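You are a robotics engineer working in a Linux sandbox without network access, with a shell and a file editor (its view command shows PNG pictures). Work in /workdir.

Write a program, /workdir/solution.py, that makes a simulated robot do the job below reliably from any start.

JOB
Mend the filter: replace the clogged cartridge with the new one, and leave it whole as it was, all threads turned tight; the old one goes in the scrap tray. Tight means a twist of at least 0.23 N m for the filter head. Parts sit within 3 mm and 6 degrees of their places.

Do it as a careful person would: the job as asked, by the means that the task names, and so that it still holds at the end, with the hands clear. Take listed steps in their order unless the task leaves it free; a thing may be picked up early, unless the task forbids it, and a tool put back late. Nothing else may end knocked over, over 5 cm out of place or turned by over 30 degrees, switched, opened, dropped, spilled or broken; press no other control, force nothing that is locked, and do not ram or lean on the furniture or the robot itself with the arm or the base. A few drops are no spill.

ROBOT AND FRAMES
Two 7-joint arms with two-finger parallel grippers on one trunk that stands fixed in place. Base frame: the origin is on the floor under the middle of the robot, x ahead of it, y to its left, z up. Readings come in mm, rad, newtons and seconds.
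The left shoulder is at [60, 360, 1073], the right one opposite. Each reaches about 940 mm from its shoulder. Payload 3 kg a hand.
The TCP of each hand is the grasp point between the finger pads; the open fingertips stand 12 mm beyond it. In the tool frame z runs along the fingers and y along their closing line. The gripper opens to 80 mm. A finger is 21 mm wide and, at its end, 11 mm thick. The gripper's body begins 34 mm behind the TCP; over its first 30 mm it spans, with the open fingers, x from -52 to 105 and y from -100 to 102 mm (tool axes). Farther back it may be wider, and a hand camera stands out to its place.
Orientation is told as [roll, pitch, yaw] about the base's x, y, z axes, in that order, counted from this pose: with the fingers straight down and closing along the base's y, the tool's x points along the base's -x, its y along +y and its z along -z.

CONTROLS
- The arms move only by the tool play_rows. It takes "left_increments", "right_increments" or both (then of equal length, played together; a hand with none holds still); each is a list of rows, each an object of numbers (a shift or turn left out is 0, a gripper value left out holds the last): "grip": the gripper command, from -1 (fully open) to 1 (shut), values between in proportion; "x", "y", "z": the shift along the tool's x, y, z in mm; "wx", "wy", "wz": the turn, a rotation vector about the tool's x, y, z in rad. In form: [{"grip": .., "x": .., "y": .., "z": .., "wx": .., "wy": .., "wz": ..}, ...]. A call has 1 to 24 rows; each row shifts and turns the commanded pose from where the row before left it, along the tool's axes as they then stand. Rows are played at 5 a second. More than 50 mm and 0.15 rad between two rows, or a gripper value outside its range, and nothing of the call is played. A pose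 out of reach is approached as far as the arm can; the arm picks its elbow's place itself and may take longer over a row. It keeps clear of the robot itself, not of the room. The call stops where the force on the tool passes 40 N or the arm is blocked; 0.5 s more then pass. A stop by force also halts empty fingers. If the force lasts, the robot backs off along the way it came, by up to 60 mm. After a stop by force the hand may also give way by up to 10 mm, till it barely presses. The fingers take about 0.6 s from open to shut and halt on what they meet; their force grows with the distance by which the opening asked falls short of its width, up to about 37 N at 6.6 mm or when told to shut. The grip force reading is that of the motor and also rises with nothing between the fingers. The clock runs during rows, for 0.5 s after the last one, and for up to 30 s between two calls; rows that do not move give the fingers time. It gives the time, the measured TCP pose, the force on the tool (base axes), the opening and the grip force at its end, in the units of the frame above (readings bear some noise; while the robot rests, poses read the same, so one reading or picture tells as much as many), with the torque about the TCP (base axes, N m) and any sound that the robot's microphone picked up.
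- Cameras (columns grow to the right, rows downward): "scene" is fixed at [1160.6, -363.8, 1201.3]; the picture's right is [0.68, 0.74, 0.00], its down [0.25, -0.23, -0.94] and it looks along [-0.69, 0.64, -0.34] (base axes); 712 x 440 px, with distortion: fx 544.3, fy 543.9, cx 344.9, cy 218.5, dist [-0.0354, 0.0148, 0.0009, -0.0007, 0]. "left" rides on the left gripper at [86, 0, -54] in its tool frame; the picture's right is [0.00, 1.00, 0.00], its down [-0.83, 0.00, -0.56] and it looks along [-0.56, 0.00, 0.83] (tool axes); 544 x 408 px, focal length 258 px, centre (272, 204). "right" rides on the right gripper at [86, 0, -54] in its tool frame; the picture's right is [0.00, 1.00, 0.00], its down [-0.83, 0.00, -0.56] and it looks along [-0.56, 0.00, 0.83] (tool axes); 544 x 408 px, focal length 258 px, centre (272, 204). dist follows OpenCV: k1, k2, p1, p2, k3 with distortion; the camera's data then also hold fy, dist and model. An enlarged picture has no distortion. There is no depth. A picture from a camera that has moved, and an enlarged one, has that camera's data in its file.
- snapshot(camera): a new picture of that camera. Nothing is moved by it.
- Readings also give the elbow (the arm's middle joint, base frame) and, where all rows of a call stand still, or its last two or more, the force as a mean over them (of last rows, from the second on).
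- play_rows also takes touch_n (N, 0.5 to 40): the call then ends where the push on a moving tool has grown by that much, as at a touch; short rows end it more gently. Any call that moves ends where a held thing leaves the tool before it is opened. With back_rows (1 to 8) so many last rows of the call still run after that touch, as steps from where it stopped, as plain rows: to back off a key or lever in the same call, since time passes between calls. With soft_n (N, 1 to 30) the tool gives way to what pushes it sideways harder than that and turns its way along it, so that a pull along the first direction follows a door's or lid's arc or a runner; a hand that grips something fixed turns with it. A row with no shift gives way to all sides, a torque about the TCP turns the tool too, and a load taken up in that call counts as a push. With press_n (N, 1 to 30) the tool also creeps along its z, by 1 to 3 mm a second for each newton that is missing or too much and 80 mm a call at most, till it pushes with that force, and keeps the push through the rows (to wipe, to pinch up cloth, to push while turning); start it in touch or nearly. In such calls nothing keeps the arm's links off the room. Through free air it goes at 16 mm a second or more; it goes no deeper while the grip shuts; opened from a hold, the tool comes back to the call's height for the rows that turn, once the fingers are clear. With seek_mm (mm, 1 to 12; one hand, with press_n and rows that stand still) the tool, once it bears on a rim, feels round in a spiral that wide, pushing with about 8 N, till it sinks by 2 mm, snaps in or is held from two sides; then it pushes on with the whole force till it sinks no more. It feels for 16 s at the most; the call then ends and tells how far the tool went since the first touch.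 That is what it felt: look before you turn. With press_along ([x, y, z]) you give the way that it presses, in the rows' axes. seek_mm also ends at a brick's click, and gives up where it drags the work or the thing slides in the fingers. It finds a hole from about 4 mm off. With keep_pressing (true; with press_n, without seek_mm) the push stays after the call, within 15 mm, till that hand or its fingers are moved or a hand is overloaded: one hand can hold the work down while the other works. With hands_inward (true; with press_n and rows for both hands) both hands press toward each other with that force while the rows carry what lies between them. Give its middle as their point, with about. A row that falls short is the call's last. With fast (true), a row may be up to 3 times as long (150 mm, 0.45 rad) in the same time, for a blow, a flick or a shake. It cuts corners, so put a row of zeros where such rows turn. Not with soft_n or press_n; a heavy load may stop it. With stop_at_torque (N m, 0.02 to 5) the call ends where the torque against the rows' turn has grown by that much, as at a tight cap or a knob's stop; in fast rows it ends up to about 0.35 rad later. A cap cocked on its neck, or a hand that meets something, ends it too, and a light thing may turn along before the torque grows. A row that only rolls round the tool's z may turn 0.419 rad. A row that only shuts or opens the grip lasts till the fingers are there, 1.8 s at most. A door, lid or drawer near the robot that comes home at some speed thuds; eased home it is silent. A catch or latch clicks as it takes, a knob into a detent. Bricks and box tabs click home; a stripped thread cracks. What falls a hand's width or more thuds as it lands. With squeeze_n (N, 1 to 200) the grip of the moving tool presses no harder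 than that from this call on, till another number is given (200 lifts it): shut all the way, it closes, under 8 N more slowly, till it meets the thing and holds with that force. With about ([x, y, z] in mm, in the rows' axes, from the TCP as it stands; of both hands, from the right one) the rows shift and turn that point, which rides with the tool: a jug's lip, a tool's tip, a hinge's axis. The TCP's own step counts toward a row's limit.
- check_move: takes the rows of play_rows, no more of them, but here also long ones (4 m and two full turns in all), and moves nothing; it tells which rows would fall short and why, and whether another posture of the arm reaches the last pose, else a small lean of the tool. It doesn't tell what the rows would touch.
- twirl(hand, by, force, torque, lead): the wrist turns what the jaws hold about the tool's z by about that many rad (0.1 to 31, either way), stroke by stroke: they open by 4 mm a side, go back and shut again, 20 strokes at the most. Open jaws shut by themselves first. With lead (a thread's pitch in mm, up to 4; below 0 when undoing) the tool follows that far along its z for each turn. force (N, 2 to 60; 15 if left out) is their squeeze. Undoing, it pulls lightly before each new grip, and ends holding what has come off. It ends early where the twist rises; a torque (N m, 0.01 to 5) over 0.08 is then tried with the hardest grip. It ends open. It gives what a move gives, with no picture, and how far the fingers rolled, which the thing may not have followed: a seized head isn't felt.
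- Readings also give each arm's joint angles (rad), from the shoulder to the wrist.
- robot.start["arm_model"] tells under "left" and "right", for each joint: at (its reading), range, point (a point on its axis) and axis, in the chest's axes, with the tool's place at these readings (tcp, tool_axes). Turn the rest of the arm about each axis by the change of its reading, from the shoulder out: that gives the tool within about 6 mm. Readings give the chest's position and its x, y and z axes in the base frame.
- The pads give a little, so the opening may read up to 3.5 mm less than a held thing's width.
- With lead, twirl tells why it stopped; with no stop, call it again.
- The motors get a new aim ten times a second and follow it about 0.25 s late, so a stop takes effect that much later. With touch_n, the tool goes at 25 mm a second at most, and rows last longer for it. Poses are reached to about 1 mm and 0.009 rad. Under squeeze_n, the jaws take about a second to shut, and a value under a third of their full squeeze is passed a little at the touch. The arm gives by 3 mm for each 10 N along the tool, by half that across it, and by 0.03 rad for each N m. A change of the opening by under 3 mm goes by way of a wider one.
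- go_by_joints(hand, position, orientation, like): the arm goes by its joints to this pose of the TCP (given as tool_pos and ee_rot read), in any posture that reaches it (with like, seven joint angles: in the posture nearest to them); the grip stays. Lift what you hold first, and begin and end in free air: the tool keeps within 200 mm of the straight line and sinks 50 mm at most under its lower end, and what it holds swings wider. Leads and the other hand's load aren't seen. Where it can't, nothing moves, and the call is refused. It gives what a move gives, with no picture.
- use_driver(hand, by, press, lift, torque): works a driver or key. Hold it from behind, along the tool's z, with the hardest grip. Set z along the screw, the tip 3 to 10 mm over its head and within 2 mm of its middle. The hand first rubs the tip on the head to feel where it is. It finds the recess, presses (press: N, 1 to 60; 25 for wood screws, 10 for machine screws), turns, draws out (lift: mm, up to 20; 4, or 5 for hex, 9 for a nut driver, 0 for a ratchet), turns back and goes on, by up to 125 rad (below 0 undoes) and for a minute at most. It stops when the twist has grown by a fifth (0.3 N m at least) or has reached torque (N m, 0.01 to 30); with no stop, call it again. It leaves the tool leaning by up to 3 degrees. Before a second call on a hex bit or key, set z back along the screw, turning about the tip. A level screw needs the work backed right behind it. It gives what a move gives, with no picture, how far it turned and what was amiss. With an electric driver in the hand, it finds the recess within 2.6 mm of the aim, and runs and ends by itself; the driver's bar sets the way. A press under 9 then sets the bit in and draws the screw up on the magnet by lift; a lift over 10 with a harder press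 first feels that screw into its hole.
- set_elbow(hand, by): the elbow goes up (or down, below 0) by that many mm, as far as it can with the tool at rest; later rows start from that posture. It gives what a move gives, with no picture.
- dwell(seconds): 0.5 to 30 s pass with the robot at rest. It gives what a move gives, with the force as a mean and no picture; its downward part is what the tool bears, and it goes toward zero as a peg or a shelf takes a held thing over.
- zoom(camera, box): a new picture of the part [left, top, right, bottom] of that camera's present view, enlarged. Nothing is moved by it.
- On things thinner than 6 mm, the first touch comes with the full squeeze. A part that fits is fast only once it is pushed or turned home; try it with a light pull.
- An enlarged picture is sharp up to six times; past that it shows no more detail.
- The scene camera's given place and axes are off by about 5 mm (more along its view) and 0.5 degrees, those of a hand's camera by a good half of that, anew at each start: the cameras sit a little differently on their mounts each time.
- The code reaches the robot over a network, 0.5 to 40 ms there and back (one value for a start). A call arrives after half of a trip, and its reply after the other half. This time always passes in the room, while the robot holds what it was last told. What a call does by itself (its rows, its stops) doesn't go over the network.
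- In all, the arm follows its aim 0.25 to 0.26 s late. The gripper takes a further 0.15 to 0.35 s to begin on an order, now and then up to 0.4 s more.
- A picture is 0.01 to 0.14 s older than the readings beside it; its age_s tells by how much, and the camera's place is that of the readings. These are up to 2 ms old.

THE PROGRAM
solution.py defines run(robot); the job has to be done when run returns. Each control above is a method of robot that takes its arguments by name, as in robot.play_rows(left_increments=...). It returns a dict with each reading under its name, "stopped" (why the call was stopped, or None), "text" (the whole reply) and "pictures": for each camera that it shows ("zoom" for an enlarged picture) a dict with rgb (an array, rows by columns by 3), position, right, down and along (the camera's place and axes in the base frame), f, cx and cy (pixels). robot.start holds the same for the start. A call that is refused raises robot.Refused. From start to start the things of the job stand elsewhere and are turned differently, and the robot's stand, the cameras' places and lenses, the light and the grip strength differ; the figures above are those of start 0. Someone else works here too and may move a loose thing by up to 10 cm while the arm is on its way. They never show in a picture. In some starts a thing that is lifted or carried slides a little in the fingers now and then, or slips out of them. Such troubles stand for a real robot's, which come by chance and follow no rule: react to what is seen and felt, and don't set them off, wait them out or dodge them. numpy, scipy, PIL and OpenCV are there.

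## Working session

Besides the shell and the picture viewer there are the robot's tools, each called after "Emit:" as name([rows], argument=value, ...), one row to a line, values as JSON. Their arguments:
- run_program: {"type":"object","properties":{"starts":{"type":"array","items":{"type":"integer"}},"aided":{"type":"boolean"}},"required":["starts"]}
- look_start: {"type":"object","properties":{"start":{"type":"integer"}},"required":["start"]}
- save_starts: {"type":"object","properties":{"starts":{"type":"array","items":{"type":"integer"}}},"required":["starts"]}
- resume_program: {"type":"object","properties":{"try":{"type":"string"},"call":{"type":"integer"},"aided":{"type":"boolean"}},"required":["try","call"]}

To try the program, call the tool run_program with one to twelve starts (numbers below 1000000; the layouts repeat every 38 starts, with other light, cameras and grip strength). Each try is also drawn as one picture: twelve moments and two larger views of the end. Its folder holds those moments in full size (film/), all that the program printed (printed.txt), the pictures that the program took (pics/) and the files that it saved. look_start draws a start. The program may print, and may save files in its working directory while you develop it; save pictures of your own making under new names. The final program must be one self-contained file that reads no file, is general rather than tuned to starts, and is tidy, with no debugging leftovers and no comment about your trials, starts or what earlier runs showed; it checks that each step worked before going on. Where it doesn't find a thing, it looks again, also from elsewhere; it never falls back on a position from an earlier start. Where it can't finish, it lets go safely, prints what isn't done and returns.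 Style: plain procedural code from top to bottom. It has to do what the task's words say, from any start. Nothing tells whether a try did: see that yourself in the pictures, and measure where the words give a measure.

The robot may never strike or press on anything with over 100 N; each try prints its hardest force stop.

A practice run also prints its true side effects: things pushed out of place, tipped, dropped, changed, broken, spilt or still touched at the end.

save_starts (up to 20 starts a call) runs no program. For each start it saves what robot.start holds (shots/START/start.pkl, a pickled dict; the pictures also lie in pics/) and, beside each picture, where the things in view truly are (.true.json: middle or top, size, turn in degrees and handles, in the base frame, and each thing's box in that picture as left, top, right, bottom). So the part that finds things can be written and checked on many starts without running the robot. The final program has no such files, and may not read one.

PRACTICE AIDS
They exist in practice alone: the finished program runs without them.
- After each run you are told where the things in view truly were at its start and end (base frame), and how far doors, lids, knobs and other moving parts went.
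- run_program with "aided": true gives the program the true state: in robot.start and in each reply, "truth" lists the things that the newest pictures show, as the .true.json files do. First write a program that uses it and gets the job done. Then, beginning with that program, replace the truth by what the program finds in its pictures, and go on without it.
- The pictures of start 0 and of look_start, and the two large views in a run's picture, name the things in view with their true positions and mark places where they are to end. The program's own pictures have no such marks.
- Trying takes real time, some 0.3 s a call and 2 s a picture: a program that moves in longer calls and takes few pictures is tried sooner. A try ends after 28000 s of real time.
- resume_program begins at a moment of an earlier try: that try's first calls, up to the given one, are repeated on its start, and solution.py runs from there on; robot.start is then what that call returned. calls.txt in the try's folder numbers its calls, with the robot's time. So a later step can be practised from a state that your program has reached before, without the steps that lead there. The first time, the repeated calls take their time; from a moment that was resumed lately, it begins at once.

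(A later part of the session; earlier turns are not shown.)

```bash
cd /workdir && cat src/work.py
```

```text
# ---------------------------------------------------------------- taking and putting

def note_hold(st, parts):
    """Remember how these parts sit in the hand."""
    p, R = pose(st, st["out"])
    st["held"] = {name: (R.T @ (q - p), R.T @ Q) for name, (q, Q) in parts.items()}
    st["things"].update(parts)


def seize(st, name, p, R, opening, width):
    """Come down on the part with the tool at this pose, and shut the fingers on it."""
    hand = st["out"]
    if pose(st, hand)[0][2] > p[2] + 40:
        jaws(st, hand, opening)
        move(st, hand, p + 40 * UP, R, 15)
        if move(st, hand, p + 10 * UP, R, 5, touch_n=6):
            raise Trouble(f"the hand met something over the {TITLES[name]}")
    settle(st, hand, p + 10 * UP, R)
    # Astride the pipe, the fingertips find the top of the head.
    astride = opening == 40 and standing(st, name)
    touched = move(st, hand, p - 9 * astride * UP, R, 2, touch_n=4)
    if touched != astride and abs(pose(st, hand)[0][2] - p[2]) > 3:
        raise Trouble(f"the {TITLES[name]} isn't felt where it was seen")
    jaws(st, hand, 0)
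    if abs(st["now"][hand + "_opening"] - width) > 4:
        raise Trouble(f"the fingers missed the {TITLES[name]}")
    (here, axes), (q, Q) = pose(st, hand), st["things"][name]
    shift = axes[:, 1] * ((here - q) @ axes[:, 1]) + astride * (here[2] - p[2]) * UP
    if name in ("filter", "head") or not standing(st, name):
        Q = upright(wrap(heading(axes) - azimuth(Q[:, 0 if standing(st, name) else 2]), np.pi / 2)) @ Q
    parts = {other: (st["things"][other][0] + shift, st["things"][other][1]) for other in contents(st, name)}
    st.update(opening=opening, width=width)
    note_hold(st, {name: (q + shift, Q), **parts})


def release(st, by):
    st["held"] = {}
    jaws(st, st["out"], st["opening"])
    p, R = pose(st, st["out"])
    back = UP - R[:, 2]
    move(st, st["out"], p + by * back / back[2], R, 15)


def hover(st, name, q, Q):
    """Look at the part from above the place where it is to be taken. True if it hadn't moved."""
    p, R = st["things"][name]
    fly(st, st["out"], at(p + q - 30 * Q[:, 2], max(st["counter"] + 130, (p + q)[2] + 68)), Q)
    view = picture(st, st["out"])
    if not locate(st, [view], name):
        raise Trouble(f"the {TITLES[name]} isn't where it was")
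    before = obstacles(st, [name])
    notice_moves(st, [view, picture(st, "scene")], [other for other in in_sight(st) if other != name])
    return (apart(st["things"][name][0], p) < 10 and abs(st["things"][name][0][2] - p[2]) < 12
            and np.trace(R.T @ st["things"][name][1]) > 2.9 and np.array_equal(before, obstacles(st, [name])))


def seen_in_hand(st, view, name):
    """The held part's pose in the tool's frame as this view shows it, and whether it shows it well."""
    (p, R), look = pose(st, st["out"]), "pipe" if name in ("filter", "head") else name
    q, Q, share = fit(st, [view], look, *st["things"][name], [3, 3, 4, 0.1, 0.1, 0.05])
    return R.T @ (q - p), R.T @ Q, share > 0.45


def follow_slide(st, name, before, after):
    """Allow for how far the part has slid in the fingers between two looks. True if it has."""
    q, Q = st["held"][name]
    spin = after[1] @ before[1].T
    slid = after[0] + spin @ (q - before[0]), spin @ Q
    by = np.linalg.norm(placed(BALLS[name], *slid) - placed(BALLS[name], q, Q), axis=1).max()
    if not (before[2] and after[2] and by > 2.5):
        return False
    st["held"][name] = slid
    st["things"].update(in_hand(st))
    return True


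def carry(st, p, R):
    hand = st["out"]
    poses = [pose(st, hand)]
    for number, (q, Q) in enumerate(route(st, p, R)):
        poses += path(st, hand, poses[-1], [q], Q, 15 if number else 10)[1:]
        if number == 0:
            poses += poses[-1:]
    play(st, hand, rows_along(poses) + STILL)


def put(st, name, where, base):
    """Carry the held part to one of the goals that where gives, and set it down there by touch."""
    hand, goals = st["out"], where(st, name)
    before = seen_in_hand(st, picture(st, hand), name)
    for arrived in range(5):
        cost, p, R = best_goal(st, hand, pose(st, hand), st["things"][name], st["opening"], goals,
                               obstacles(st, [*st["held"], *base]))
        if cost == np.inf:
            raise Trouble(f"the {TITLES[name]} can't be put down from this hold")
        if arrived and apart(p, pose(st, hand)[0]) < 12 and np.trace(R.T @ pose(st, hand)[1]) > 2.95:
            break
        carry(st, p, R)
        view = picture(st, hand)
        after = seen_in_hand(st, view, name)
        if follow_slide(st, name, before, after):
            before = after
        if base:
            follow_base(st, view, base[0])
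            goals = where(st, name)
    else:
        raise Trouble(f"the place for the {TITLES[name]} keeps changing")
    height = pose(st, hand)[0][2]
    nudges = [np.zeros(3)] + [3 * level(k * np.pi / 3) for k in range(6) if "bowl" in base]
    for nudge in nudges:
        settle(st, hand, at(p + nudge, height), R)
        if not move(st, hand, p + nudge - 10 * UP, R, 3, touch_n=4):
            raise Trouble(f"nothing bears the {TITLES[name]}")
        if pose(st, hand)[0][2] < p[2] + 13:
            break
        height = pose(st, hand)[0][2] + 6
        rise(st, hand, 6)
    else:
        raise Trouble(f"something is in the way of the {TITLES[name]}")
    release(st, 65)
    jaws(st, hand, 80)
    view = picture(st, hand)
    if not locate(st, [view], name):
        raise Trouble(f"the {TITLES[name]} isn't where it was put")
    if name in ("old", "new") and "bowl" in base:
        follow_base(st, view, "bowl")


def follow_base(st, view, base):
    """Look again at the bowl or the tray; what stands in the bowl goes with it."""
    inside, before = set(contents(st, base)) - set(st["held"]), st["things"][base][0]
    if not locate(st, [view], base):
        raise Trouble(f"the {TITLES[base]} isn't where it was")
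    if apart(st["things"][base][0], before) > 8:
        for name in inside:
            st["things"][name] = at(st["things"][base][0], st["things"][name][0][2]), st["things"][name][1]


def plan_shift(st, name, where, base):
    """The part to move next, the way to take it, where to put it and what lies under it there.

    That is this part to its goal if it can be done, else to a halt, else a neighbour out of its way.
    """
    things = st["things"]
    moves = [(name, where, list(base))] if standing(st, name) or where is in_the_tray else []
    moves += [(name, out_of_the_way, [])] * (where is not out_of_the_way or not moves)
    moves += [(name, laid_ready, [])] * (not standing(st, name))
    distance = {other: apart(things[other][0], things[name][0]) for other in in_sight(st)
                if other != "tray" and other not in contents(st, "bowl") and standing(st, other)}
    moves += [(other, out_of_the_way, []) for other in sorted(distance, key=distance.get) if 15 < distance[other] < 180]
    for part, goal, under in moves:
        way = choose_way(st, part, goal(st, part), under)
        if way:
            return part, way, goal, under
    raise Trouble(f"there is no way to take the {TITLES[name]}")


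def shift(st, name, where, base=()):
    """Take a part and put it at one of the goals that where gives, or do what brings that nearer."""
    for _ in range(4):
        part, (q, Q, opening, width), goal, under = plan_shift(st, name, where, base)
        planned = st["things"][part][1]
        if hover(st, part, q, Q):
            p, R = st["things"][part]
            if part == "filter" and not st["home"]:
                st["home"] = p, R
            spin = upright(Rotation.from_matrix(R @ planned.T).as_rotvec()[2])
            st["balked"].append((p + spin @ q, spin @ Q))
            seize(st, part, *st["balked"][-1], opening, width)
            st["balked"] = []
            return put(st, part, goal, under)
    raise Trouble(f"the {TITLES[name]} keeps moving")


# ---------------------------------------------------------------- the thread

def take_pipe(st, name, middle, yaw):
    """Take the head by its pipe, right over the bowl's middle, with the tool at this yaw."""
    seize(st, name, at(middle, st["things"][name][0][2] + 2.3), attitude(yaw), 40, 24)


def clamp(st, name):
    """One hand holds the bowl from the front, the other the head's pipe from above."""
    things, counter = st["things"], st["counter"]
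    p, R = things[name]
    turner = turners(st, p)[0][1]
    holder = OTHER[turner]
    park(st)
    swing_to(st, holder, [410, 80 * SIDE[holder], counter + 120], HOLD, ELBOW_IN)
    st.update(holder=holder, out=turner)
    over = at(p - 60 * level(azimuth(p - shoulder(st, turner))), counter + 290)
    swing_to(st, turner, over, attitude(easy_yaw(st, turner, p)), ELBOW_OUT)
    move(st, holder, at(p - [100, 0, 0], counter + 70), HOLD)
    yaw = easy_yaw(st, turner, p) + wrap(azimuth(R[:, 0]) - easy_yaw(st, turner, p), np.pi)
    if not hover(st, name, np.zeros(3), attitude(yaw)):
        raise Trouble("something was moved")
    p = things[name][0]
    grasp = np.array([min(p[0] - 3, st["edge"] + 48), p[1], counter + 44])
    settle(st, holder, grasp - [57, 0, 0], HOLD, 30)
    if move(st, holder, grasp, HOLD, 5, touch_n=8):
        raise Trouble("the holding hand met something")
    settle(st, holder, grasp, HOLD)
    jaws(st, holder, 0)
    if abs(st["now"][holder + "_opening"] - 55) > 3 or not locate(st, [picture(st, turner)], name):
        raise Trouble("the holding hand missed the bowl")
    p, R = things[name]
    middle = np.array([p[0], pose(st, holder)[0][1], counter + STANDS["bowl"]])
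    take_pipe(st, name, middle, yaw + wrap(azimuth(R[:, 0]) - yaw, np.pi))
    if name == "filter":
        p, R = things.pop("filter")
        things.update(head=(p, R), bowl=(p, R), old=(at(middle, counter + BOWL_FLOOR + STANDS["old"]), R))
        st.update(home=st["home"] or (p, R), held={"head": st["held"]["filter"]})
    things["bowl"] = middle, things["bowl"][1]


def unclamp(st):
    """The holding hand opens and draws back from the counter."""
    holder = st["holder"]
    jaws(st, holder, 80)
    p, R = pose(st, holder)
    if p[0] > st["edge"] - 30:
        move(st, holder, at([st["edge"] - 30, p[1]], p[2]), R, 15)
        move(st, holder, at([st["edge"] - 55, p[1]], st["counter"] + 74), R)
    move(st, holder, np.array([410, 80 * SIDE[holder], st["counter"] + 120]), HOLD)


def regrip(st):
    """Take the pipe anew, half a turn of the wrist toward the middle of its range."""
    release(st, 32)
    twist(st, -np.pi * np.sign(wrist(st)), 0.4)
    yaw, pipe = heading(pose(st, st["out"])[1]), azimuth(st["things"]["head"][1][:, 0])
    take_pipe(st, "head", st["things"]["bowl"][0], yaw + wrap(pipe - yaw, np.pi))


def twist(st, angle, step, pitch=0, **options):
    """Roll the tool, the undoing way for an angle above 0."""
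    count = int(abs(angle) / step) + 1
    row = {"wz": float(-angle / count), "z": float(-angle / count * pitch / 2 / np.pi)}
    return play(st, st["out"], [row] * count + STILL, **options)


def wrist(st):
    return wrist_turn(st, st["out"], *pose(st, st["out"]))


def torque(st):
    """The twist between the two hands."""
    return (st["now"][st["out"] + "_moment"][2] - st["now"][st["holder"] + "_moment"][2]) / 2


def head_turned(st):
    """How far the head stands turned against the bowl from how it was."""
    return wrap(azimuth(st["things"]["head"][1][:, 0]) - azimuth(st["things"]["bowl"][1][:, 0]))


def thread_left(st):
    """How far the head is over its tight place."""
    return st["things"]["head"][0][2] - st["counter"] - STANDS["filter"]


def undo_thread(st):
    """Turn the head back, stroke by stroke, until it follows a light pull."""
    hand = st["out"]
    for _ in range(12):
        if wrist(st) > 0.7:
            regrip(st)
        twist(st, np.pi / 2 - wrist(st), 0.14, THREAD_PITCH)
        if thread_left(st) > THREAD_DEPTH - 2:
            p, R = pose(st, hand)
            if not move(st, hand, p + 15 * UP, R, 1.5, touch_n=7):
                return
            move(st, hand, p, R, 3)
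    raise Trouble("the head doesn't come off")


def set_head_straight(st):
    """Turn the lifted head to stand on the bowl as it did, and lower it."""
    twist(st, wrap(wrist(st) - 0.03 - head_turned(st)) - wrist(st), 0.14)
    p, R = pose(st, st["out"])
    move(st, st["out"], p - 25 * UP, R, 2, touch_n=4)


def nip_up(st):
    """Turn on in small steps for as long as the thread resists. True once it is tight."""
    torques = []
    while len(torques) < 4 or max(torques[-4:]) > 0.07 and len(torques) < 30:
        twist(st, -0.025, 0.02)
        torques.append(torque(st))
        if torques[-1] > TIGHT:
            return True
    return False


def tighten_thread(st):
    """Seat the head and turn it down until it is tight. True if it went all the way."""
    play(st, st["out"], STILL, press_n=6, seek_mm=5)
    for _ in range(22):
        if wrist(st) < -1.3:
            regrip(st)
        stopped = twist(st, max(-1.6, -1.6 - wrist(st)), 0.075, press_n=4, stop_at_torque=0.17)
        if (stopped or torque(st) > 0.1) and nip_up(st):
            return thread_left(st) < 3.5
    raise Trouble("the head doesn't get tight")


def unscrew(st, name):
    clamp(st, name)
    undo_thread(st)
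    unclamp(st)
    put(st, "head", out_of_the_way, [])


def screw_on(st):
    clamp(st, "head")
    for attempt in range(3):
        if attempt or abs(head_turned(st)) > 0.15:
            undo_thread(st)
            set_head_straight(st)
        if tighten_thread(st) and (abs(head_turned(st)) < 0.14 or attempt):
            break
    else:
        raise Trouble("the head binds before it is down")
    release(st, 65)
    jaws(st, st["out"], 80)
    things = st["things"]
    things["filter"] = at(things.pop("bowl")[0], st["counter"] + STANDS["filter"]), things.pop("head")[1]
    del things["new"]
    unclamp(st)


# ---------------------------------------------------------------- the job

def at_home(st):
    (p, R), (_, q, Q) = st["things"]["filter"], back_home(st, "filter")[0]
    return apart(p, q) < 2 + st["homings"] and np.trace(R.T @ Q) > 1 + 2 * np.cos(0.05 + 0.02 * st["homings"])


def advance(st):
    """Do the next step of the job. False when none is left."""
    things = st["things"]
    whole, mended = "filter" in things, "new" not in things
    fallen = [name for name in things if name != "old" and not standing(st, name)]
    if fallen:
        shift(st, fallen[0], out_of_the_way)
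    elif whole and not mended:
        if not turners(st, things["filter"][0]):
            shift(st, "filter", at_the_edge)
        elif len(st["calibrated"]) < 2:
            calibrate(st, OTHER[st["calibrated"][0]])
        else:
            unscrew(st, "filter")
    elif capped(st):
        if not turners(st, things["head"][0]):
            shift(st, "head", out_of_the_way)
        elif "new" in contents(st, "bowl"):
            screw_on(st)
        else:
            unscrew(st, "head")
    elif "old" in things and not binned(st):
        shift(st, "old", in_the_tray, ["tray"])
    elif not whole:
        if not turners(st, things["bowl"][0]):
            shift(st, "bowl", at_the_edge)
        elif "new" not in contents(st, "bowl"):
            shift(st, "new", in_the_bowl, ["bowl"])
        else:
            shift(st, "head", on_the_bowl, ["bowl", "new"])
    elif not at_home(st):
        st["homings"] += 1
        shift(st, "filter", back_home)
    else:
        return False
    return True


def let_go(st):
    """Put down whatever is held, and take the hands off everything."""
    hand = st["out"]
    if st["held"] and not st["holder"]:
        try:
            put(st, next(iter(st["held"])), out_of_the_way, [])
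        except (Trouble, st["robot"].Refused):
            if st["held"]:
                p, R = pose(st, hand)
                move(st, hand, at(p, st["counter"] + 12), R, 3, touch_n=4)
    elif st["held"]:
        p, R = pose(st, hand)
        move(st, hand, at(p, st["counter"] + 12), R, 3, touch_n=4)
    st["held"] = {}
    if hand:
        jaws(st, hand, st["now"][hand + "_opening"] + 18)
        rise(st, hand, max(0, st["counter"] + TRAVEL_HEIGHT - pose(st, hand)[0][2]))
        jaws(st, hand, 80)
    if st["holder"]:
        unclamp(st)


def look_over(st):
    """Find every part anew. If the clogged cartridge is gone, the filter can still be mended."""
    for name in sorted(st["things"], key=lambda name: name != "head"):
        try:
            if name in in_sight(st):
                find(st, name)
        except Lost:
            if name != "old":
                raise
            del st["things"]["old"]


def left_undone(st):
    things = st["things"]
    if st["bare"] is None or "filter" in things and "new" in things:
        return ["the cartridge is not replaced"]
    checks = {"the clogged cartridge is not in the scrap tray": binned(st),
              "the filter is not screwed shut on the new cartridge": "filter" in things,
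              "the filter is not back in its place": "filter" in things and at_home(st)}
    return [text for text, done in checks.items() if not done]


def run(robot):
    st = dict(robot=robot, now=robot.start, mount={camera: np.zeros(6) for camera in ("scene", *SIDE)}, calibrated=[],
              counter=None, edge=None, ends=None, bare=None, views=[], things={}, home=None, homings=0,
              out=None, holder=None, held={}, opening=80, width=0, balked=[])
    troubles = 0
    for _ in range(70):
        try:
            if troubles:
                let_go(st)
            if st["bare"] is None:
                survey(st)
            elif troubles:
                look_over(st)
            if not advance(st):
                look_over(st)
                if not advance(st):
                    break
            troubles = 0
        except (Trouble, robot.Refused) as trouble:
            print("Trouble:", trouble)
            troubles += 1
            if troubles > 7:
                break
    for text in left_undone(st):
        print("Not done:", text)
    try:
        if troubles:
            let_go(st)
        park(st)
    except (Trouble, robot.Refused) as trouble:
        print("The hands are not parked:", trouble)
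```

```bash
cd /workdir && cat src/dev.py; cat lg.py lp.py ed.py; cat drop_a.py drop.py
```

```text
# ======== development wrapper (not part of the final program)
import sys, time, pickle, traceback, functools
NAMES = {'filter bowl': 'bowl', 'filter head': 'head', 'clogged cartridge': 'old', 'new cartridge': 'new', 'scrap tray': 'tray'}
DEV = dict(T={}, log=[], depth=0, st=None)
np.set_printoptions(precision=1, suppress=True, linewidth=200)
def dprint(*a):
    st = DEV['st']
    print(f"{st['now']['clock']:6.1f}" if st else '', ' ' * DEV['depth'], *a, file=DEV['f'], flush=True)
def absorb(r):
    DEV['seen'] = set()
    for t in r.get('truth') or []:
        if t['name'] in NAMES:
            k = NAMES[t['name']]; DEV['T'][k] = t; DEV['seen'].add(k)
def err(name, p, R):
    k = 'head' if name == 'filter' else name
    if k not in DEV['T']: return f"{p}"
    t = DEV['T'][k]; c = np.array(t['centre'], float)
    e = p - (22 * R[:, 2] if k == 'head' else 0) - c
    y = f" dyaw {np.degrees(wrap(azimuth(R[:, 0]) - np.radians(t['yaw']), np.pi)):.1f}" if k in ('head', 'tray') else ''
    flag = ' <<<<' if np.linalg.norm(e) > 4 and k in DEV['seen'] else ''
    return f"{p} err {e}{y} tilt {np.degrees(tilt(R)):.0f}/{t['tilt']}{'' if k in DEV['seen'] else ' (stale)'}{flag}"
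def picture(st, camera):
    r = st['robot'].snapshot(camera=camera); absorb(r); pic = r['pictures'][camera]
    DEV['log'].append(dict(camera=camera, pic=dict(pic, rgb=cv2.imencode('.jpg', np.ascontiguousarray(pic['rgb'][:, :, ::-1]), [cv2.IMWRITE_JPEG_QUALITY, 97, cv2.IMWRITE_JPEG_SAMPLING_FACTOR, cv2.IMWRITE_JPEG_SAMPLING_FACTOR_444])[1]), truth=r.get('truth'), things=dict(st['things']), held=dict(st['held']), mount=dict(st['mount']),
                           counter=st['counter'], edge=st['edge'], bare=st['bare'], caller=[f.name for f in traceback.extract_stack() if f.name not in ('inner',)][-4:-1], clock=st['now']['clock']))
    v = prepare(pic, camera); v['n'] = len(DEV['log']) - 1
    return v
def traced(fname, after=None, before=None):
    f = globals()[fname]
    @functools.wraps(f)
    def inner(st, *a, **k):
        DEV['st'] = st; t0 = time.process_time()
        if before: dprint(fname, before(st, *a, **k)); DEV['depth'] += 1
        try: r = f(st, *a, **k)
        except Exception as e:
            if not getattr(e, 'told', 0): dprint('!!', fname, repr(e)); e.told = 1
            raise
        finally:
            if before: DEV['depth'] -= 1
        if after:
            s = after(st, r, *a, **k); dt = time.process_time() - t0
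            if s is not None: dprint(fname, s, f'[{dt:.0f}s]' if dt > 2.5 and not before else '')
        return r
    globals()[fname] = inner
def tool(st, h=None):
    h = h or st['out']; p, R = pose(st, h)
    return f"{h[0]} {p} yaw {heading(R):.2f} lean {np.pi - tilt(R):.2f} w {st['now'][h + '_opening']}"
_fit = fit
def fit(*a, **k):
    r = _fit(*a, **k); DEV.setdefault('shares', []).append(round(float(r[2]), 2)); return r
_sighting = sighting
def sighting(*a, **k):
    DEV['shares'] = []; return _sighting(*a, **k)
traced('locate', lambda st, r, views, name, span=130: f"#{[v.get('n') for v in views]} {name} " + (err(name, *st['things'][name]) if r else 'NOT FOUND') + f" {DEV['shares']}")
_nm = notice_moves
def notice_moves(st, views, names):
    b = dict(st['things']); _nm(st, views, names)
    for n in names:
        if b[n] is not st['things'][n]: dprint('NOTICED', n, b[n][0], '->', err(n, *st['things'][n]))
traced('first_sight', lambda st, r: f"counter {st['counter']} " + ' | '.join(n + ' ' + err(n, *t) for n, t in st['things'].items()))
traced('calibrate', lambda st, r, hand: f"{hand} counter {st['counter']:.1f} mount {st['mount'][hand][:3]} {np.degrees(st['mount'][hand][3:])} {err('filter', *st['things']['filter'])} {DEV['shares'][-2:]}")
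traced('front_edge', lambda st, r, *a: r)
traced('survey', lambda st, r: f"bare {len(st['bare'])} ends {st['ends']} scene {st['mount']['scene'][:3]}", lambda st: '')
traced('shift', None, lambda st, name, where, base=(): f"{name} {where.__name__}")
traced('choose_way', lambda st, r, name, *a: None if r else f"{name} NONE")
traced('reachable', lambda st, r, hand, poses: None if r else f"NO {hand} {[(p, round(heading(R), 2), round(np.pi - tilt(R), 2)) for p, R in poses]}")
traced('seize', lambda st, r, name, p, *a: None if st['holder'] and abs(pose(st, st['out'])[0][2] - p[2]) < 2 else f"{name} {tool(st)} dz {pose(st, st['out'])[0][2] - p[2]:.1f}")
traced('route', lambda st, r, p, R: f"to {p} n {len(r)} z {[int(q[2] - p[2]) for q, _ in r[::3]]}")
_fs = follow_slide
def follow_slide(st, name, before, after):
    r = _fs(st, name, before, after)
    dprint(f"slide #{len(DEV['log']) - 1}", name, err(name, *st['things'][name]), before[2], after[2], after[0] - before[0], np.degrees(Rotation.from_matrix(after[1] @ before[1].T).as_rotvec()), 'SLID' * r)
    return r
_release = release
def release(st, by):
    if by > 40: dprint('release', tool(st), [f"{n} {st['things'][n][0]}" for n in st['held']])
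    _release(st, by)
traced('clamp', lambda st, r, name: tool(st, st['holder']) + f" elbows {np.linalg.norm(np.subtract(st['now']['left_elbow'], st['now']['right_elbow'])):.0f}", lambda st, name: name)
traced('undo_thread', lambda st, r: f"{tool(st)} turned {np.degrees(head_turned(st)):.0f}", lambda st: '')
traced('tighten_thread', lambda st, r: f"{r} elbows {np.linalg.norm(np.subtract(st['now']['left_elbow'], st['now']['right_elbow'])):.0f} torque {torque(st):.2f} z {st['things']['head'][0][2]:.1f} turned {np.degrees(head_turned(st)):.1f}", lambda st: f"turned {np.degrees(head_turned(st)):.1f} z {st['things']['head'][0][2]:.1f}")
traced('twist', lambda st, r, angle, step, pitch=0, **k: None if pitch or (abs(torque(st)) < 0.1 and not r) or abs(angle) < 0.05 else f"{angle:.2f} {r} T {torque(st):.2f} turned {np.degrees(head_turned(st)):.1f} z {st['things']['head'][0][2]:.1f}")
traced('nip_up', lambda st, r: f"{r} T {torque(st):.2f} turned {np.degrees(head_turned(st)):.1f}")
traced('look_over', None, lambda st: '')
traced('let_go', None, lambda st: '')
_play = play
def play(st, hand, rows, **o):
    try: r = _play(st, hand, rows, **o)
    finally:
        n = st['now']; tot = {k: round(sum(x.get(k, 0) for x in rows), 2) for k in ('x', 'y', 'z', 'wz', 'grip')}
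        print(n['clock'], hand, len(rows), {k: v for k, v in tot.items() if v}, o or '', *[f"| {h[0]} {n[h+'_tool_pos']} {n[h+'_ee_rot'][2]} F{n.get(h+'_mean force', n[h+'_force'])} M{n[h+'_moment']} w{n[h+'_opening']} e{np.array(n[h+'_elbow']).round()} q7 {n[h+'_joint angles'][6]}" for h in SIDE if h == hand or st['holder']], (n['stopped'] or '')[:90], file=DEV['v'], flush=True)
    snd = [l for l in st['now']['text'].split('\n') if 'sound' in l or 'heard' in l]
    if snd: dprint('SOUND', snd)
    if r and 'as was asked' not in st['now']['stopped']: dprint('STOP', st['now']['stopped'][:120])
    if 'seek_mm' in o: dprint('seek', tool(st), f"turned {np.degrees(head_turned(st)):.1f}")
    return r
_run = run
_adv = advance
def advance(st):
    if st['now']['clock'] > 1700: raise SystemError('too long')
    try: return _adv(st)
    except Trouble as e:
        if st['out']:
            v = picture(st, 'scene'); picture(st, st['out']); c = np.clip(project(v, pose(st, st['out'])[0][None], np.zeros(6))[0][0], [111, 81], [600, 358])
            dprint('AT', tool(st), f"#{v['n']}", ' | '.join(f"{k} {t['centre']} y{t['yaw']} t{t['tilt']}" for k, t in DEV['T'].items()))
            try: st['robot'].zoom(camera='scene', box=[int(c[0] - 110), int(c[1] - 80), int(c[0] + 110), int(c[1] + 80)])
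            except Exception: pass
        raise
def run(robot):
    DEV['f'] = open('out.txt', 'w'); DEV['v'] = open('verbose.txt', 'w'); absorb(robot.start)
    try: _run(robot)
    except Exception:
        traceback.print_exc(file=DEV['f']); print('CRASH', traceback.format_exc()[-300:])
    finally:
        dprint('END cpu', round(time.process_time()), 'pics', len(DEV['log']), ' | '.join(f"{k} {t['centre']} y{t['yaw']} t{t['tilt']}" for k, t in DEV['T'].items()))
        pickle.dump(DEV['log'], open('log.pkl', 'wb'))
import pickle,cv2,numpy as np
def load(d):
    L=pickle.load(open(f'/workdir/runs/{d}/log.pkl','rb'))
    for e in L:
        if e['pic']['rgb'].ndim<3: e['pic']['rgb']=cv2.imdecode(e['pic']['rgb'],1)[:,:,::-1].copy()
    return L
import pickle,sys,cv2,numpy as np
# lp.py cols width run:n,n,n ...
cols,w=int(sys.argv[1]),int(sys.argv[2]); ims=[]
for a in sys.argv[3:]:
    d,ns=a.split(':'); L=__import__("lg").load(d)
    for n in ns.split(','):
        im=cv2.resize(L[int(n)]['pic']['rgb'],(w,w*3//4),interpolation=cv2.INTER_AREA)[:,:,::-1].copy(); cv2.putText(im,f'{d} #{n}',(3,14),0,.45,(0,0,255),1); ims.append(im)
while len(ims)%cols: ims.append(ims[0]*0)
cv2.imwrite('v/a.png',np.vstack([np.hstack(ims[i:i+cols]) for i in range(0,len(ims),cols)]))
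def edit(f,*pairs):
    f='/workdir/src/'+f+'.py'; s=open(f).read()
    for a,b in pairs:
        assert s.count(a)==1,(f,a,s.count(a)); s=s.replace(a,b)
    open(f,'w').write(s)
def between(f,a,b,new):
    f='/workdir/src/'+f+'.py'; s=open(f).read(); i=s.index(a); j=s.index(b,i) if b else len(s); open(f,'w').write(s[:i]+new+s[j:])
CHANCE = dict(head=1, old=2, new=1, head2=1)

import random
_carry = carry
DROPS = dict(n=0, per={}, rng=None, bad=0)
def carry(st, p, R):
    name = next(iter(st['held']))
    rng = DROPS['rng'] = DROPS['rng'] or random.Random(int(1000 * st['home'][0][0]))
    hand = st["out"]
    poses = [pose(st, hand)]
    for number, (q, Q) in enumerate(route(st, p, R)):
        poses += path(st, hand, poses[-1], [q], Q, 15 if number else 10)[1:]
        if number == 0:
            poses += poses[-1:]
    rows = rows_along(poses)
    clear = np.array([min(placed(BALLS[name], q + Q @ st['held'][name][0], Q @ st['held'][name][1]) @ [0, 0, 1, -1]) - st['counter'] for q, Q in poses[1:]])
    bowl = st['things'].get('bowl', st['things'].get('filter'))[0]
    off = [apart(q + Q @ st['held'][name][0], bowl) for q, Q in poses[1:]]
    high = [i for i in range(len(rows)) if clear[i] > 50 and i > 2 and off[i] > 8]
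    key = name + ('2' if name == 'head' and 'new' in contents(st, 'bowl') else '')
    k = DROPS['per'].get(key, 0)
    if name == 'filter' and k < CHANCE.get('filter', 0):
        DROPS['per'][key] = k + 1
        a = rng.uniform(0, 2 * np.pi)
        rows = [{'z': -12}] * 2 + [{'wx': 0.1 * float(np.cos(a)), 'wy': 0.1 * float(np.sin(a))} for _ in range(6)] + [{'grip': -1}]
        held, st['held'] = st['held'], {}
        play(st, hand, rows + STILL); play(st, hand, [{'z': -30}, {'z': -30}] + STILL)
        jaws(st, hand, 0)
        dprint('DROP filter', a)
        raise Trouble('dropped by the test')
    if high and k < CHANCE.get(key, 0) and tilt(st['things'][name][1]) < 0.3:
        DROPS['per'][key] = k + 1
        i = rng.choice(high)
        rows = rows[:i + 1]; rows[max(0, i - 1)]['grip'] = float(1 - st['opening'] / 40)
        held, st['held'] = st['held'], {}
        play(st, hand, rows + STILL)
        st['held'] = held; st['things'].update(in_hand(st)); st['held'] = {}
        jaws(st, hand, 0); st['now'] = st['robot'].dwell(seconds=3)
        r = st['robot'].snapshot(camera='scene'); absorb(r)
        dprint('DROP', key, 'off', round(off[i]), 'clear', round(clear[i]), 'bowl', bowl[:2], '->', ' | '.join(f"{k} {np.array(t['centre']) - at(bowl, 780)} t{t['tilt']}" for k, t in DEV['T'].items() if k in DEV['seen'] and (k == name or t['tilt'] > 5)))
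        raise Trouble('dropped by the test')
    play(st, hand, rows + STILL)
def screw_on(st):
    raise SystemError('end of test')
_adv2 = _adv; _lo = look_over
def advance(st):
    if st['now']['clock'] > 1500: raise SystemError('too long')
    try: r = _adv2(st); DROPS['bad'] = 0; return r
    except Trouble as e:
        DROPS['bad'] += 'by the test' not in str(e) and 'slipped' not in str(e)
        if DROPS['bad'] > 2: raise SystemError('stuck')
        raise
def look_over(st):
    try: _lo(st)
    except Lost:
        raise SystemError('lost')
```

```bash
cd /workdir && for s in 38 39 40 41 42 43 44 45 46 47 48 49; do echo "== $s"; grep -E "tighten_thread|nip_up|undo_thread [lr]|!!|END|STOP|SOUND|seek" runs/030_start$s/out.txt | cut -c1-230; done
```

```text
== 38
 250.3  undo_thread r [632.6 129.5 928.7] yaw 3.06 lean 0.00 w 23.8 turned 51 
 464.4  tighten_thread turned -1.8 z 908.7
 481.5   seek r [631.2 124.3 911.1] yaw 2.12 lean 0.01 w 24.0 turned -2.6
 616.3   STOP stopped in row 9 (right hand): the torque grew by the amount asked; the commanded pose is now the measured one
 632.3   nip_up True T 0.41 turned 0.2 
 632.3  tighten_thread True elbows 367 torque 0.41 z 901.1 turned 0.2 
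 734.2  END cpu 31 pics 58 bowl [656.0, 282.0, 819.0] y-57.0 t0 | new [632.0, 128.0, 835.0] y-14.0 t0 | head [656.0, 282.0, 879.0] y-55.0 t0 | tray [710.0, -15.0, 792.0] y0.0 t0 | old [709.0, -17.0, 834.0] y-67.0 t0
== 39
 294.1  undo_thread l [631.8  40.2 928.4] yaw 0.28 lean 0.00 w 23.9 turned 87 
 487.8  tighten_thread turned -2.0 z 908.7
 504.8   seek l [627.4  47.3 910.7] yaw -1.27 lean 0.01 w 23.9 turned -2.3
 644.1   STOP stopped in row 17 (left hand): the torque grew by the amount asked; the commanded pose is now the measured one
 658.5   nip_up True T 0.45 turned 3.0 
 658.5  tighten_thread True elbows 441 torque 0.45 z 901.1 turned 3.0 
 728.3  END cpu 40 pics 57 bowl [770.0, 90.0, 819.0] y-77.0 t0 | new [769.0, 91.0, 835.0] y-88.0 t0 | head [770.0, 90.0, 879.0] y-71.0 t0 | tray [782.0, -110.0, 792.0] y111.0 t0 | old [786.0, -109.0, 834.0] y-67.0 t0
== 40
 253.0  undo_thread r [531.2 -41.  927.5] yaw 2.95 lean 0.00 w 23.9 turned 22 
 431.1  tighten_thread turned -1.9 z 908.6
 448.3   seek r [534.2 -43.1 911. ] yaw 2.53 lean 0.01 w 23.9 turned -1.7
 589.0   nip_up True T 0.41 turned 3.4 
 589.0  tighten_thread True elbows 370 torque 0.41 z 901.4 turned 3.4 
 624.7   !! shift Trouble('a part slipped out of the fingers')
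 672.0  END cpu 31 pics 56 bowl [602.0, -10.0, 819.0] y-40.0 t0 | new [602.0, -9.0, 835.0] y-126.0 t0 | head [602.0, -10.0, 879.0] y-34.0 t0 | tray [610.0, -215.0, 792.0] y0.0 t0 | old [608.0, -214.0, 834.0] y-46.0 t0
== 41
 258.1  undo_thread l [582.1 100.3 928.7] yaw 0.33 lean 0.00 w 24.1 turned 115 
 386.1   !! seize Trouble("the filter head isn't felt where it was seen")
 502.8  tighten_thread turned -1.7 z 908.5
 519.9   seek l [580.5  99.8 910.9] yaw -1.68 lean 0.00 w 24.0 turned -0.7
 664.2   nip_up True T 0.42 turned 5.6 
 664.2  tighten_thread True elbows 457 torque 0.42 z 901.6 turned 5.6 
 725.6  END cpu 35 pics 58 bowl [685.0, 142.0, 819.0] y-99.0 t0 | new [685.0, 142.0, 835.0] y-33.0 t0 | head [685.0, 142.0, 879.0] y-95.0 t0 | tray [685.0, -90.0, 792.0] y-3.0 t0 | old [683.0, -89.0, 834.0] y-89.0 t0
== 42
 257.5  undo_thread r [531.3 -98.5 928.1] yaw 2.86 lean 0.00 w 23.9 turned 112 
 449.5  tighten_thread turned -0.1 z 908.5
 466.4   seek r [534.2 -98.5 911. ] yaw 0.90 lean 0.01 w 24.0 turned -0.5
 595.7   STOP stopped in row 4 (right hand): the torque grew by the amount asked; the commanded pose is now the measured one
 601.1   nip_up True T 0.41 turned 2.1 
 601.1  tighten_thread True elbows 402 torque 0.41 z 901.2 turned 2.1 
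 660.9  END cpu 33 pics 48 bowl [726.0, 118.0, 819.0] y-132.0 t0 | new [532.0, -98.0, 835.0] y-142.0 t0 | head [726.0, 118.0, 879.0] y-128.0 t0 | tray [554.0, 86.0, 792.0] y108.0 t0 | old [560.0, 91.0, 834.0] y-129.0 t0
== 43
 255.5  undo_thread l [679.7  81.1 930.3] yaw 0.37 lean 0.00 w 24.2 turned 95 
 446.3  tighten_thread turned -0.9 z 908.5
 463.2   seek l [683.9  83.1 911.3] yaw -1.27 lean 0.00 w 24.0 turned 1.6
 595.7   STOP stopped in row 19 (left hand): the torque grew by the amount asked; the commanded pose is now the measured one
 610.9   nip_up True T 0.42 turned 3.9 
 610.9  tighten_thread True elbows 442 torque 0.42 z 901.3 turned 3.9 
 676.3  END cpu 27 pics 49 bowl [729.0, 135.0, 819.0] y-76.0 t0 | new [729.0, 135.0, 835.0] y-54.0 t0 | head [729.0, 135.0, 879.0] y-73.0 t0 | tray [760.0, -65.0, 792.0] y0.0 t0 | old [758.0, -66.0, 834.0] y-67.0 t0
== 44
 274.1  undo_thread r [579.2 -98.8 928.9] yaw 2.81 lean 0.00 w 23.8 turned 157 
 471.2  tighten_thread turned -2.0 z 908.6
 488.4   seek r [ 581.5 -101.5  911. ] yaw 0.00 lean 0.01 w 24.2 turned -3.9
 627.1   STOP stopped in row 13 (right hand): the torque grew by the amount asked; the commanded pose is now the measured one
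 640.9   nip_up True T 0.41 turned 1.6 
 640.9  tighten_thread True elbows 393 torque 0.41 z 901.6 turned 1.6 
 705.5  END cpu 31 pics 48 bowl [597.0, 244.0, 819.0] y-135.0 t0 | new [578.0, -102.0, 835.0] y105.0 t0 | head [597.0, 244.0, 879.0] y-131.0 t0 | tray [643.0, 61.0, 792.0] y106.0 t0 | old [642.0, 61.0, 834.0] y-180.0 t0
== 45
 262.1  undo_thread l [681.   28.4 928.5] yaw 0.29 lean 0.00 w 24.0 turned 132 
 403.1   !! shift Trouble('a part slipped out of the fingers')
 524.5  tighten_thread turned 0.7 z 908.6
 541.6   seek l [683.7  30.7 911.2] yaw -2.01 lean 0.02 w 23.8 turned 0.5
 672.1   STOP stopped in row 6 (left hand): the torque grew by the amount asked; the commanded pose is now the measured one
 685.6   nip_up True T 0.42 turned 4.9 
 685.6  tighten_thread True elbows 435 torque 0.42 z 901.2 turned 4.9 
 727.1   !! shift Trouble('a part slipped out of the fingers')
 798.5  END cpu 42 pics 68 bowl [748.0, 221.0, 819.0] y-122.0 t0 | new [688.0, 45.0, 840.0] y-28.0 t13 | head [748.0, 221.0, 879.0] y-117.0 t0 | tray [760.0, -65.0, 792.0] y0.0 t0 | old [758.0, -64.0, 834.0] y-113.0 t0
== 46
 268.6  undo_thread r [577.8 148.1 928.5] yaw 3.12 lean 0.01 w 23.9 turned 170 
 478.9  tighten_thread turned -2.9 z 908.7
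 496.0   seek r [581.8 140.4 911. ] yaw 0.11 lean 0.02 w 24.2 turned -2.7
 632.1   STOP stopped in row 16 (right hand): the torque grew by the amount asked; the commanded pose is now the measured one
 646.1   nip_up True T 0.43 turned -0.2 
 646.1  tighten_thread True elbows 336 torque 0.43 z 901.3 turned -0.2 
 729.0  END cpu 35 pics 62 bowl [608.0, 206.0, 819.0] y-129.0 t0 | new [607.0, 207.0, 835.0] y124.0 t0 | head [608.0, 206.0, 879.0] y-125.0 t0 | tray [660.0, -65.0, 792.0] y0.0 t0 | old [660.0, -65.0, 834.0] y-179.0 t0
== 47
 263.3  undo_thread l [684.1  42.  928.9] yaw 0.32 lean 0.00 w 24.2 turned 174 
 466.1  tighten_thread turned -3.6 z 908.6
 473.7   STOP stopped in row 2 (left hand): it sank and bears again, or is held from two sides; the commanded pose is now the measured
 473.7   seek l [689.5  43.3 910.8] yaw -2.77 lean 0.01 w 24.1 turned -3.2
 598.6   STOP stopped in row 17 (left hand): the torque grew by the amount asked; the commanded pose is now the measured one
 610.6   nip_up True T 0.41 turned 3.0 
 610.6  tighten_thread True elbows 449 torque 0.41 z 901.2 turned 3.0 
 677.1  END cpu 28 pics 48 bowl [756.0, 151.0, 819.0] y-161.0 t0 | new [756.0, 150.0, 835.0] y-114.0 t0 | head [756.0, 151.0, 879.0] y-156.0 t0 | tray [760.0, -115.0, 792.0] y0.0 t0 | old [757.0, -117.0, 834.0] y-158.0 t0
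== 48
 252.5  undo_thread l [686.2  40.3 929.9] yaw 0.32 lean 0.00 w 24.0 turned 155 
 391.1   !! seize Trouble("the filter head isn't felt where it was seen")
 453.8   !! shift Trouble('a part slipped out of the fingers')
 568.4  tighten_thread turned -2.4 z 908.6
 585.5   seek l [686.5  39.9 910.9] yaw -2.44 lean 0.00 w 23.5 turned -2.8
 718.0   STOP stopped in row 12 (left hand): the torque grew by the amount asked; the commanded pose is now the measured one
 732.4   nip_up True T 0.41 turned 0.8 
 732.4  tighten_thread True elbows 446 torque 0.41 z 901.2 turned 0.8 
 798.9  END cpu 42 pics 70 bowl [724.0, 3.0, 819.0] y-138.0 t0 | new [724.0, 3.0, 835.0] y102.0 t0 | head [724.0, 3.0, 879.0] y-137.0 t0 | tray [760.0, -215.0, 792.0] y0.0 t0 | old [762.0, -216.0, 834.0] y-134.0 t0
== 49
  68.6   !! shift Trouble('a part slipped out of the fingers')
 286.5  undo_thread r [ 733.8 -101.8  928.1] yaw 2.72 lean 0.00 w 24.2 turned 26 
 393.2   !! shift Trouble("the bowl isn't where it was")
 467.4   !! shift Trouble('a part slipped out of the fingers')
 639.1  tighten_thread turned -2.1 z 908.7
 656.0   seek r [ 733.7 -105.2  910.9] yaw 2.21 lean 0.01 w 24.0 turned -2.8
 783.5   STOP stopped in row 3 (right hand): the torque grew by the amount asked; the commanded pose is now the measured one
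 803.1   nip_up True T 0.45 turned -2.7 
 803.1  tighten_thread True elbows 438 torque 0.45 z 901.2 turned -2.7 
 867.2  END cpu 54 pics 83 bowl [844.0, 236.0, 819.0] y-49.0 t0 | new [846.0, 235.0, 835.0] y29.0 t0 | head [844.0, 236.0, 879.0] y-53.0 t0 | tray [759.0, 67.0, 792.0] y-178.0 t0 | old [756.0, 66.0, 834.0] y-43.0 t0
```

```bash
cd /workdir && ls runs/030_start39; cat runs/030_start39/printed.txt | head -20; cat runs/030_start39/out.txt | cut -c1-200
```

```text
calls.txt
film
film.png
log.pkl
out.txt
pics
printed.txt
solution.py
verbose.txt
   0.0  survey 
   0.0   first_sight counter 782.5 tray [ 783.3 -116.7  795. ] err [ 1.3 -6.7  3. ] dyaw -21.0 tilt 0/0 <<<< | filter [766.1  91.4 903.5] err [-2.9  0.4  2.5] dyaw 71.0 tilt 0/0 | new [933.5 449.6 832
  36.8   calibrate left counter 780.0 mount [0.6 1.7 1.5] [-0.  0. -0.] [769.3  91.8 901. ] err [ 0.3  0.8 -0. ] dyaw -0.4 tilt 0/0 [0.84, 0.84] [3s]
  40.4   front_edge 582.2637919574581 
  42.0   front_edge 584.2637919574581 
  46.2   locate #[5] new NOT FOUND [0.19] 
  49.6   locate #[5, 6] new NOT FOUND [0.09, 0.14, 0.05, 0.13, 0.14, 0.19, 0.14, 0.11, 0.18, 0.11, 0.21, 0.12, 0.23, 0.23] 
  53.1   locate #[7] new NOT FOUND [0.19] 
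  59.9   locate #[7, 8] new NOT FOUND [0.16, 0.17, 0.12, 0.08, 0.18, 0.21, 0.18, 0.2, 0.19, 0.18, 0.2, 0.22, 0.14, 0.16, 0.22, 0.13] 
  65.8   locate #[9] new NOT FOUND [0.0] 
  69.2   locate #[9, 10] new NOT FOUND [0.0, 0.5, 0.21, 0.24, 0.18, 0.24, 0.18, 0.09, 0.23, 0.24, 0.19, 0.25, 0.23, 0.13] [3s]
  74.4   locate #[11] new NOT FOUND [0.0] 
  81.1   locate #[11, 12] new NOT FOUND [0.0, 0.5, 0.18, 0.15, 0.25, 0.19, 0.24, 0.24, 0.11, 0.23, 0.16, 0.24, 0.15, 0.15] 
  87.2   locate #[13] new NOT FOUND [0.0] 
  90.6   locate #[13, 14] new [859.5  23.4 830. ] err [ 1.5 -4.6 -0. ] tilt 0/0 <<<< [0.0, 0.83, 0.18, 0.07, 0.2, 0.22, 0.24, 0.29, 0.21, 0.21, 0.22, 0.26, 0.35, 0.19, 0.29, 0.21] [3s]
  96.5   locate #[15] tray [ 779.1 -108.9  792.5] err [-2.9  1.1  0.5] dyaw 0.1 tilt 0/0 [0.96] 
 100.3  survey bare 3238 ends (np.float64(-400.94272351231126), np.float64(639.7962012705657)) scene [ 1.5  1.  -0.5] 
 100.3  shift filter at_the_edge
 105.5   locate #[17] filter [769.4  91.8 901. ] err [0.4 0.8 0. ] dyaw 0.3 tilt 0/0 [0.84] 
 118.4   seize filter l [768.5  91.6 904.2] yaw -1.24 lean 0.00 w 23.9 dz 0.9 
 118.4   route to [631.2  40.1 903.3] n 12 z [16, 16, 16, 16] 
 122.6   slide #20 filter [633.3  38.9 916. ] err [0.2 0.9 1. ] dyaw -0.1 tilt 0/0 True True [-0.2 -0.2  0.1] [ 0.  -0.5 -0. ] 
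 126.0   release l [630.3  40.2 904.2] yaw -1.24 lean 0.01 w 23.9 ['filter [630.3  40.1 901.9]']
 129.9   locate #[21] filter [630.7  41.2 901. ] err [-0.3  1.2  0. ] dyaw 0.1 tilt 0/0 [0.84] 
 144.8  calibrate right counter 780.0 mount [-1.  -1.  -2.2] [ 0.  -0.1 -0. ] [630.6  40.  901. ] err [-0.4 -0.   0. ] dyaw -0.7 tilt 0/0 [0.76, 0.76] [3s]
 144.8  clamp filter
 165.6   locate #[25] filter [630.3  41.3 901. ] err [-0.7  1.3  0. ] dyaw 0.2 tilt 0/0 [0.84] 
 175.8   locate #[27] filter [630.2  42.  901. ] err [-0.8  1.   0. ] dyaw 0.1 tilt 0/0 [0.84] 
 184.9  clamp r [627.3  41.2 823.8] yaw 0.00 lean 1.44 w 54.5 elbows 459 
 184.9  undo_thread 
 294.1  undo_thread l [631.8  40.2 928.4] yaw 0.28 lean 0.00 w 23.9 turned 87 
 300.2  route to [703.6 120.  838.3] n 13 z [119, 119, 92, 16, 17] 
 307.4  slide #29 head [703.3 121.1 852.8] err [ 0.3  0.2 -0.2] dyaw -0.3 tilt 0/1 True True [ 0.8 -0.5 -0.9] [-0.3  0.9  0.4] 
 312.0  release l [703.5 119.6 838.5] yaw -0.06 lean 0.01 w 23.9 ['head [704.1 119.6 836.2]']
 316.5  locate #[30] head [703.4 120.  836. ] err [-0.6  0.   0. ] dyaw -0.2 tilt 0/0 [0.82] 
 316.5  shift old in_the_tray
 333.6   locate #[31] old [630.1  40.9 835. ] err [ 0.1 -0.1  0. ] tilt 0/0 [1.0] 
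 347.3   seize old r [629.7  41.3 874. ] yaw 0.39 lean 0.00 w 41.0 dz -0.0 
 347.3   route to [ 778.9 -109.   873. ] n 19 z [98, 98, 12, 12, 45, 45, 25] 
 357.6   slide #34 old [ 778.7 -110.   860.7] err [-1.3 -1.  -0.3] tilt 3/0 True True [ 1.1  0.1 -0.2] [ 0.1  3.5 -0.1] SLID
 357.6   locate #[34] tray [ 780.9 -112.   792.5] err [-1.1 -2.   0.5] dyaw 0.0 tilt 0/0 [0.57] 
 362.8   release r [ 780.5 -112.3  873.9] yaw 0.45 lean 0.06 w 41.0 ['old [ 781.6 -111.5  835.1]']
 366.7   locate #[35] old [ 785.6 -109.1  834. ] err [-0.4 -0.1 -0. ] tilt 0/0 [1.0] 
 366.7  shift new in_the_bowl
 377.8   locate #[36] new [857.   28.9 830. ] err [-1.   0.9 -0. ] tilt 0/0 [1.0] 
 389.9   seize new l [856.7  28.8 869.5] yaw -0.39 lean 0.50 w 40.7 dz 0.5 
 389.9   route to [630.   41.3 874.5] n 18 z [12, 12, 12, 14, 97, 97] 
 398.4   slide #39 new [629.8  41.8 930.7] err [-1.2  0.8 -0.3] tilt 0/0 True True [0.2 0.1 0.3] [-0.1  1.3 -0. ] 
 398.4   locate #[39] bowl [626.9  43.5 819. ] err [-3.1  1.5 -0. ] tilt 0/0 [0.35, 0.2] 
 409.0   release l [626.6  43.3 874.4] yaw -0.39 lean 0.50 w 40.7 ['new [626.8  43.3 834.9]']
 413.2   locate #[40] new [628.3  43.9 835. ] err [ 0.3  0.9 -0. ] tilt 0/0 [1.0] 
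 413.2   locate #[40] bowl [625.3  44.  819. ] err [-2.7  2.  -0. ] tilt 0/0 [0.71] 
 413.2  shift head on_the_bowl
 420.5   locate #[41] head [703.7 120.2 836. ] err [-0.3  0.2  0. ] dyaw -0.2 tilt 0/0 [0.85] 
 430.8   seize head l [704.6 120.3 838.2] yaw -0.06 lean 0.00 w 24.0 dz -0.1 
 430.8   route to [625.6  43.1 911.3] n 14 z [-55, -55, -47, 46, 46] 
 438.2   slide #44 head [624.8  43.8 956.3] err [-0.2  0.8  0.3] dyaw -0.2 tilt 0/0 True True [ 0.6 -0.7  0.2] [0.3 0.1 0.2] 
 438.2   locate #[44] bowl [627.8  43.5 819. ] err [-0.2  1.5 -0. ] tilt 0/0 [0.44] 
 446.0   release l [628.3  42.6 911.1] yaw -1.27 lean 0.00 w 24.0 ['head [628.   43.5 908.8]']
 450.1   locate #[45] head [627.8  44.6 909.2] err [-0.2  1.6  0.2] dyaw 0.3 tilt 0/0 [0.85] 
 450.1  clamp head
 464.1   locate #[46] head [627.5  44.7 909.5] err [-0.5  1.7  0.5] dyaw 0.5 tilt 0/0 [0.85] 
 475.4   locate #[48] head [627.8  45.9 909.1] err [-0.2  0.9  0.1] dyaw -0.6 tilt 0/0 [0.86] 
 487.8  clamp r [625.2  44.7 824.4] yaw 0.00 lean 1.43 w 55.0 elbows 459 
 487.8  tighten_thread turned -2.0 z 908.7
 504.8   seek l [627.4  47.3 910.7] yaw -1.27 lean 0.01 w 23.9 turned -2.3
 644.1   STOP stopped in row 17 (left hand): the torque grew by the amount asked; the commanded pose is now the measured one
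 644.1   twist -1.60 True T -0.11 turned 17.6 z 901.3 
 658.5   nip_up True T 0.45 turned 3.0 
 658.5  tighten_thread True elbows 441 torque 0.45 z 901.1 turned 3.0 
 658.5  release l [628.3  44.5 903.4] yaw -1.18 lean 0.01 w 24.1 ['head [627.2  47.2 901.1]']
 668.8  shift filter back_home
 681.4   locate #[49] filter [628.4  45.4 901. ] err [-0.6  1.4  0. ] dyaw 0.3 tilt 0/0 [0.85] 
 694.7   seize filter l [628.2  45.1 903.5] yaw -1.16 lean 0.00 w 24.0 dz 0.2 
 694.7   route to [769.5  91.6 903.3] n 12 z [16, 16, 16, 16] 
 699.1   slide #52 filter [769.6  91.2 916.8] err [-0.4  1.3 -0.2] dyaw 0.5 tilt 0/0 True True [-0.6 -0.3 -0. ] [0.3 0.2 0.1] 
 705.9   release l [769.7  90.4 903.6] yaw -1.24 lean 0.00 w 24.0 ['filter [769.6  90.6 901.3]']
 709.8   locate #[53] filter [769.5  90.9 901. ] err [-0.5  0.9  0. ] dyaw -0.3 tilt 0/0 [0.85] 
 709.8  look_over 
 716.8   locate #[54] tray [ 780.4 -110.5  792.5] err [-1.6 -0.5  0.5] dyaw -0.4 tilt 0/0 [0.83] 
 718.1   locate #[55] old [ 785.6 -109.1  834. ] err [-0.4 -0.1 -0. ] tilt 0/0 [1.0] 
 724.9   locate #[56] filter [769.7  90.3 901. ] err [-0.3  0.3 -0. ] dyaw -0.4 tilt 0/0 [0.89] 
 728.3  END cpu 40 pics 57 bowl [770.0, 90.0, 819.0] y-77.0 t0 | new [769.0, 91.0, 835.0] y-88.0 t0 | head [770.0, 90.0, 879.0] y-71.0 t0 | tray [782.0, -110.0, 792.0] y111.0 t0 | old [786.0, -109.0, 
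```

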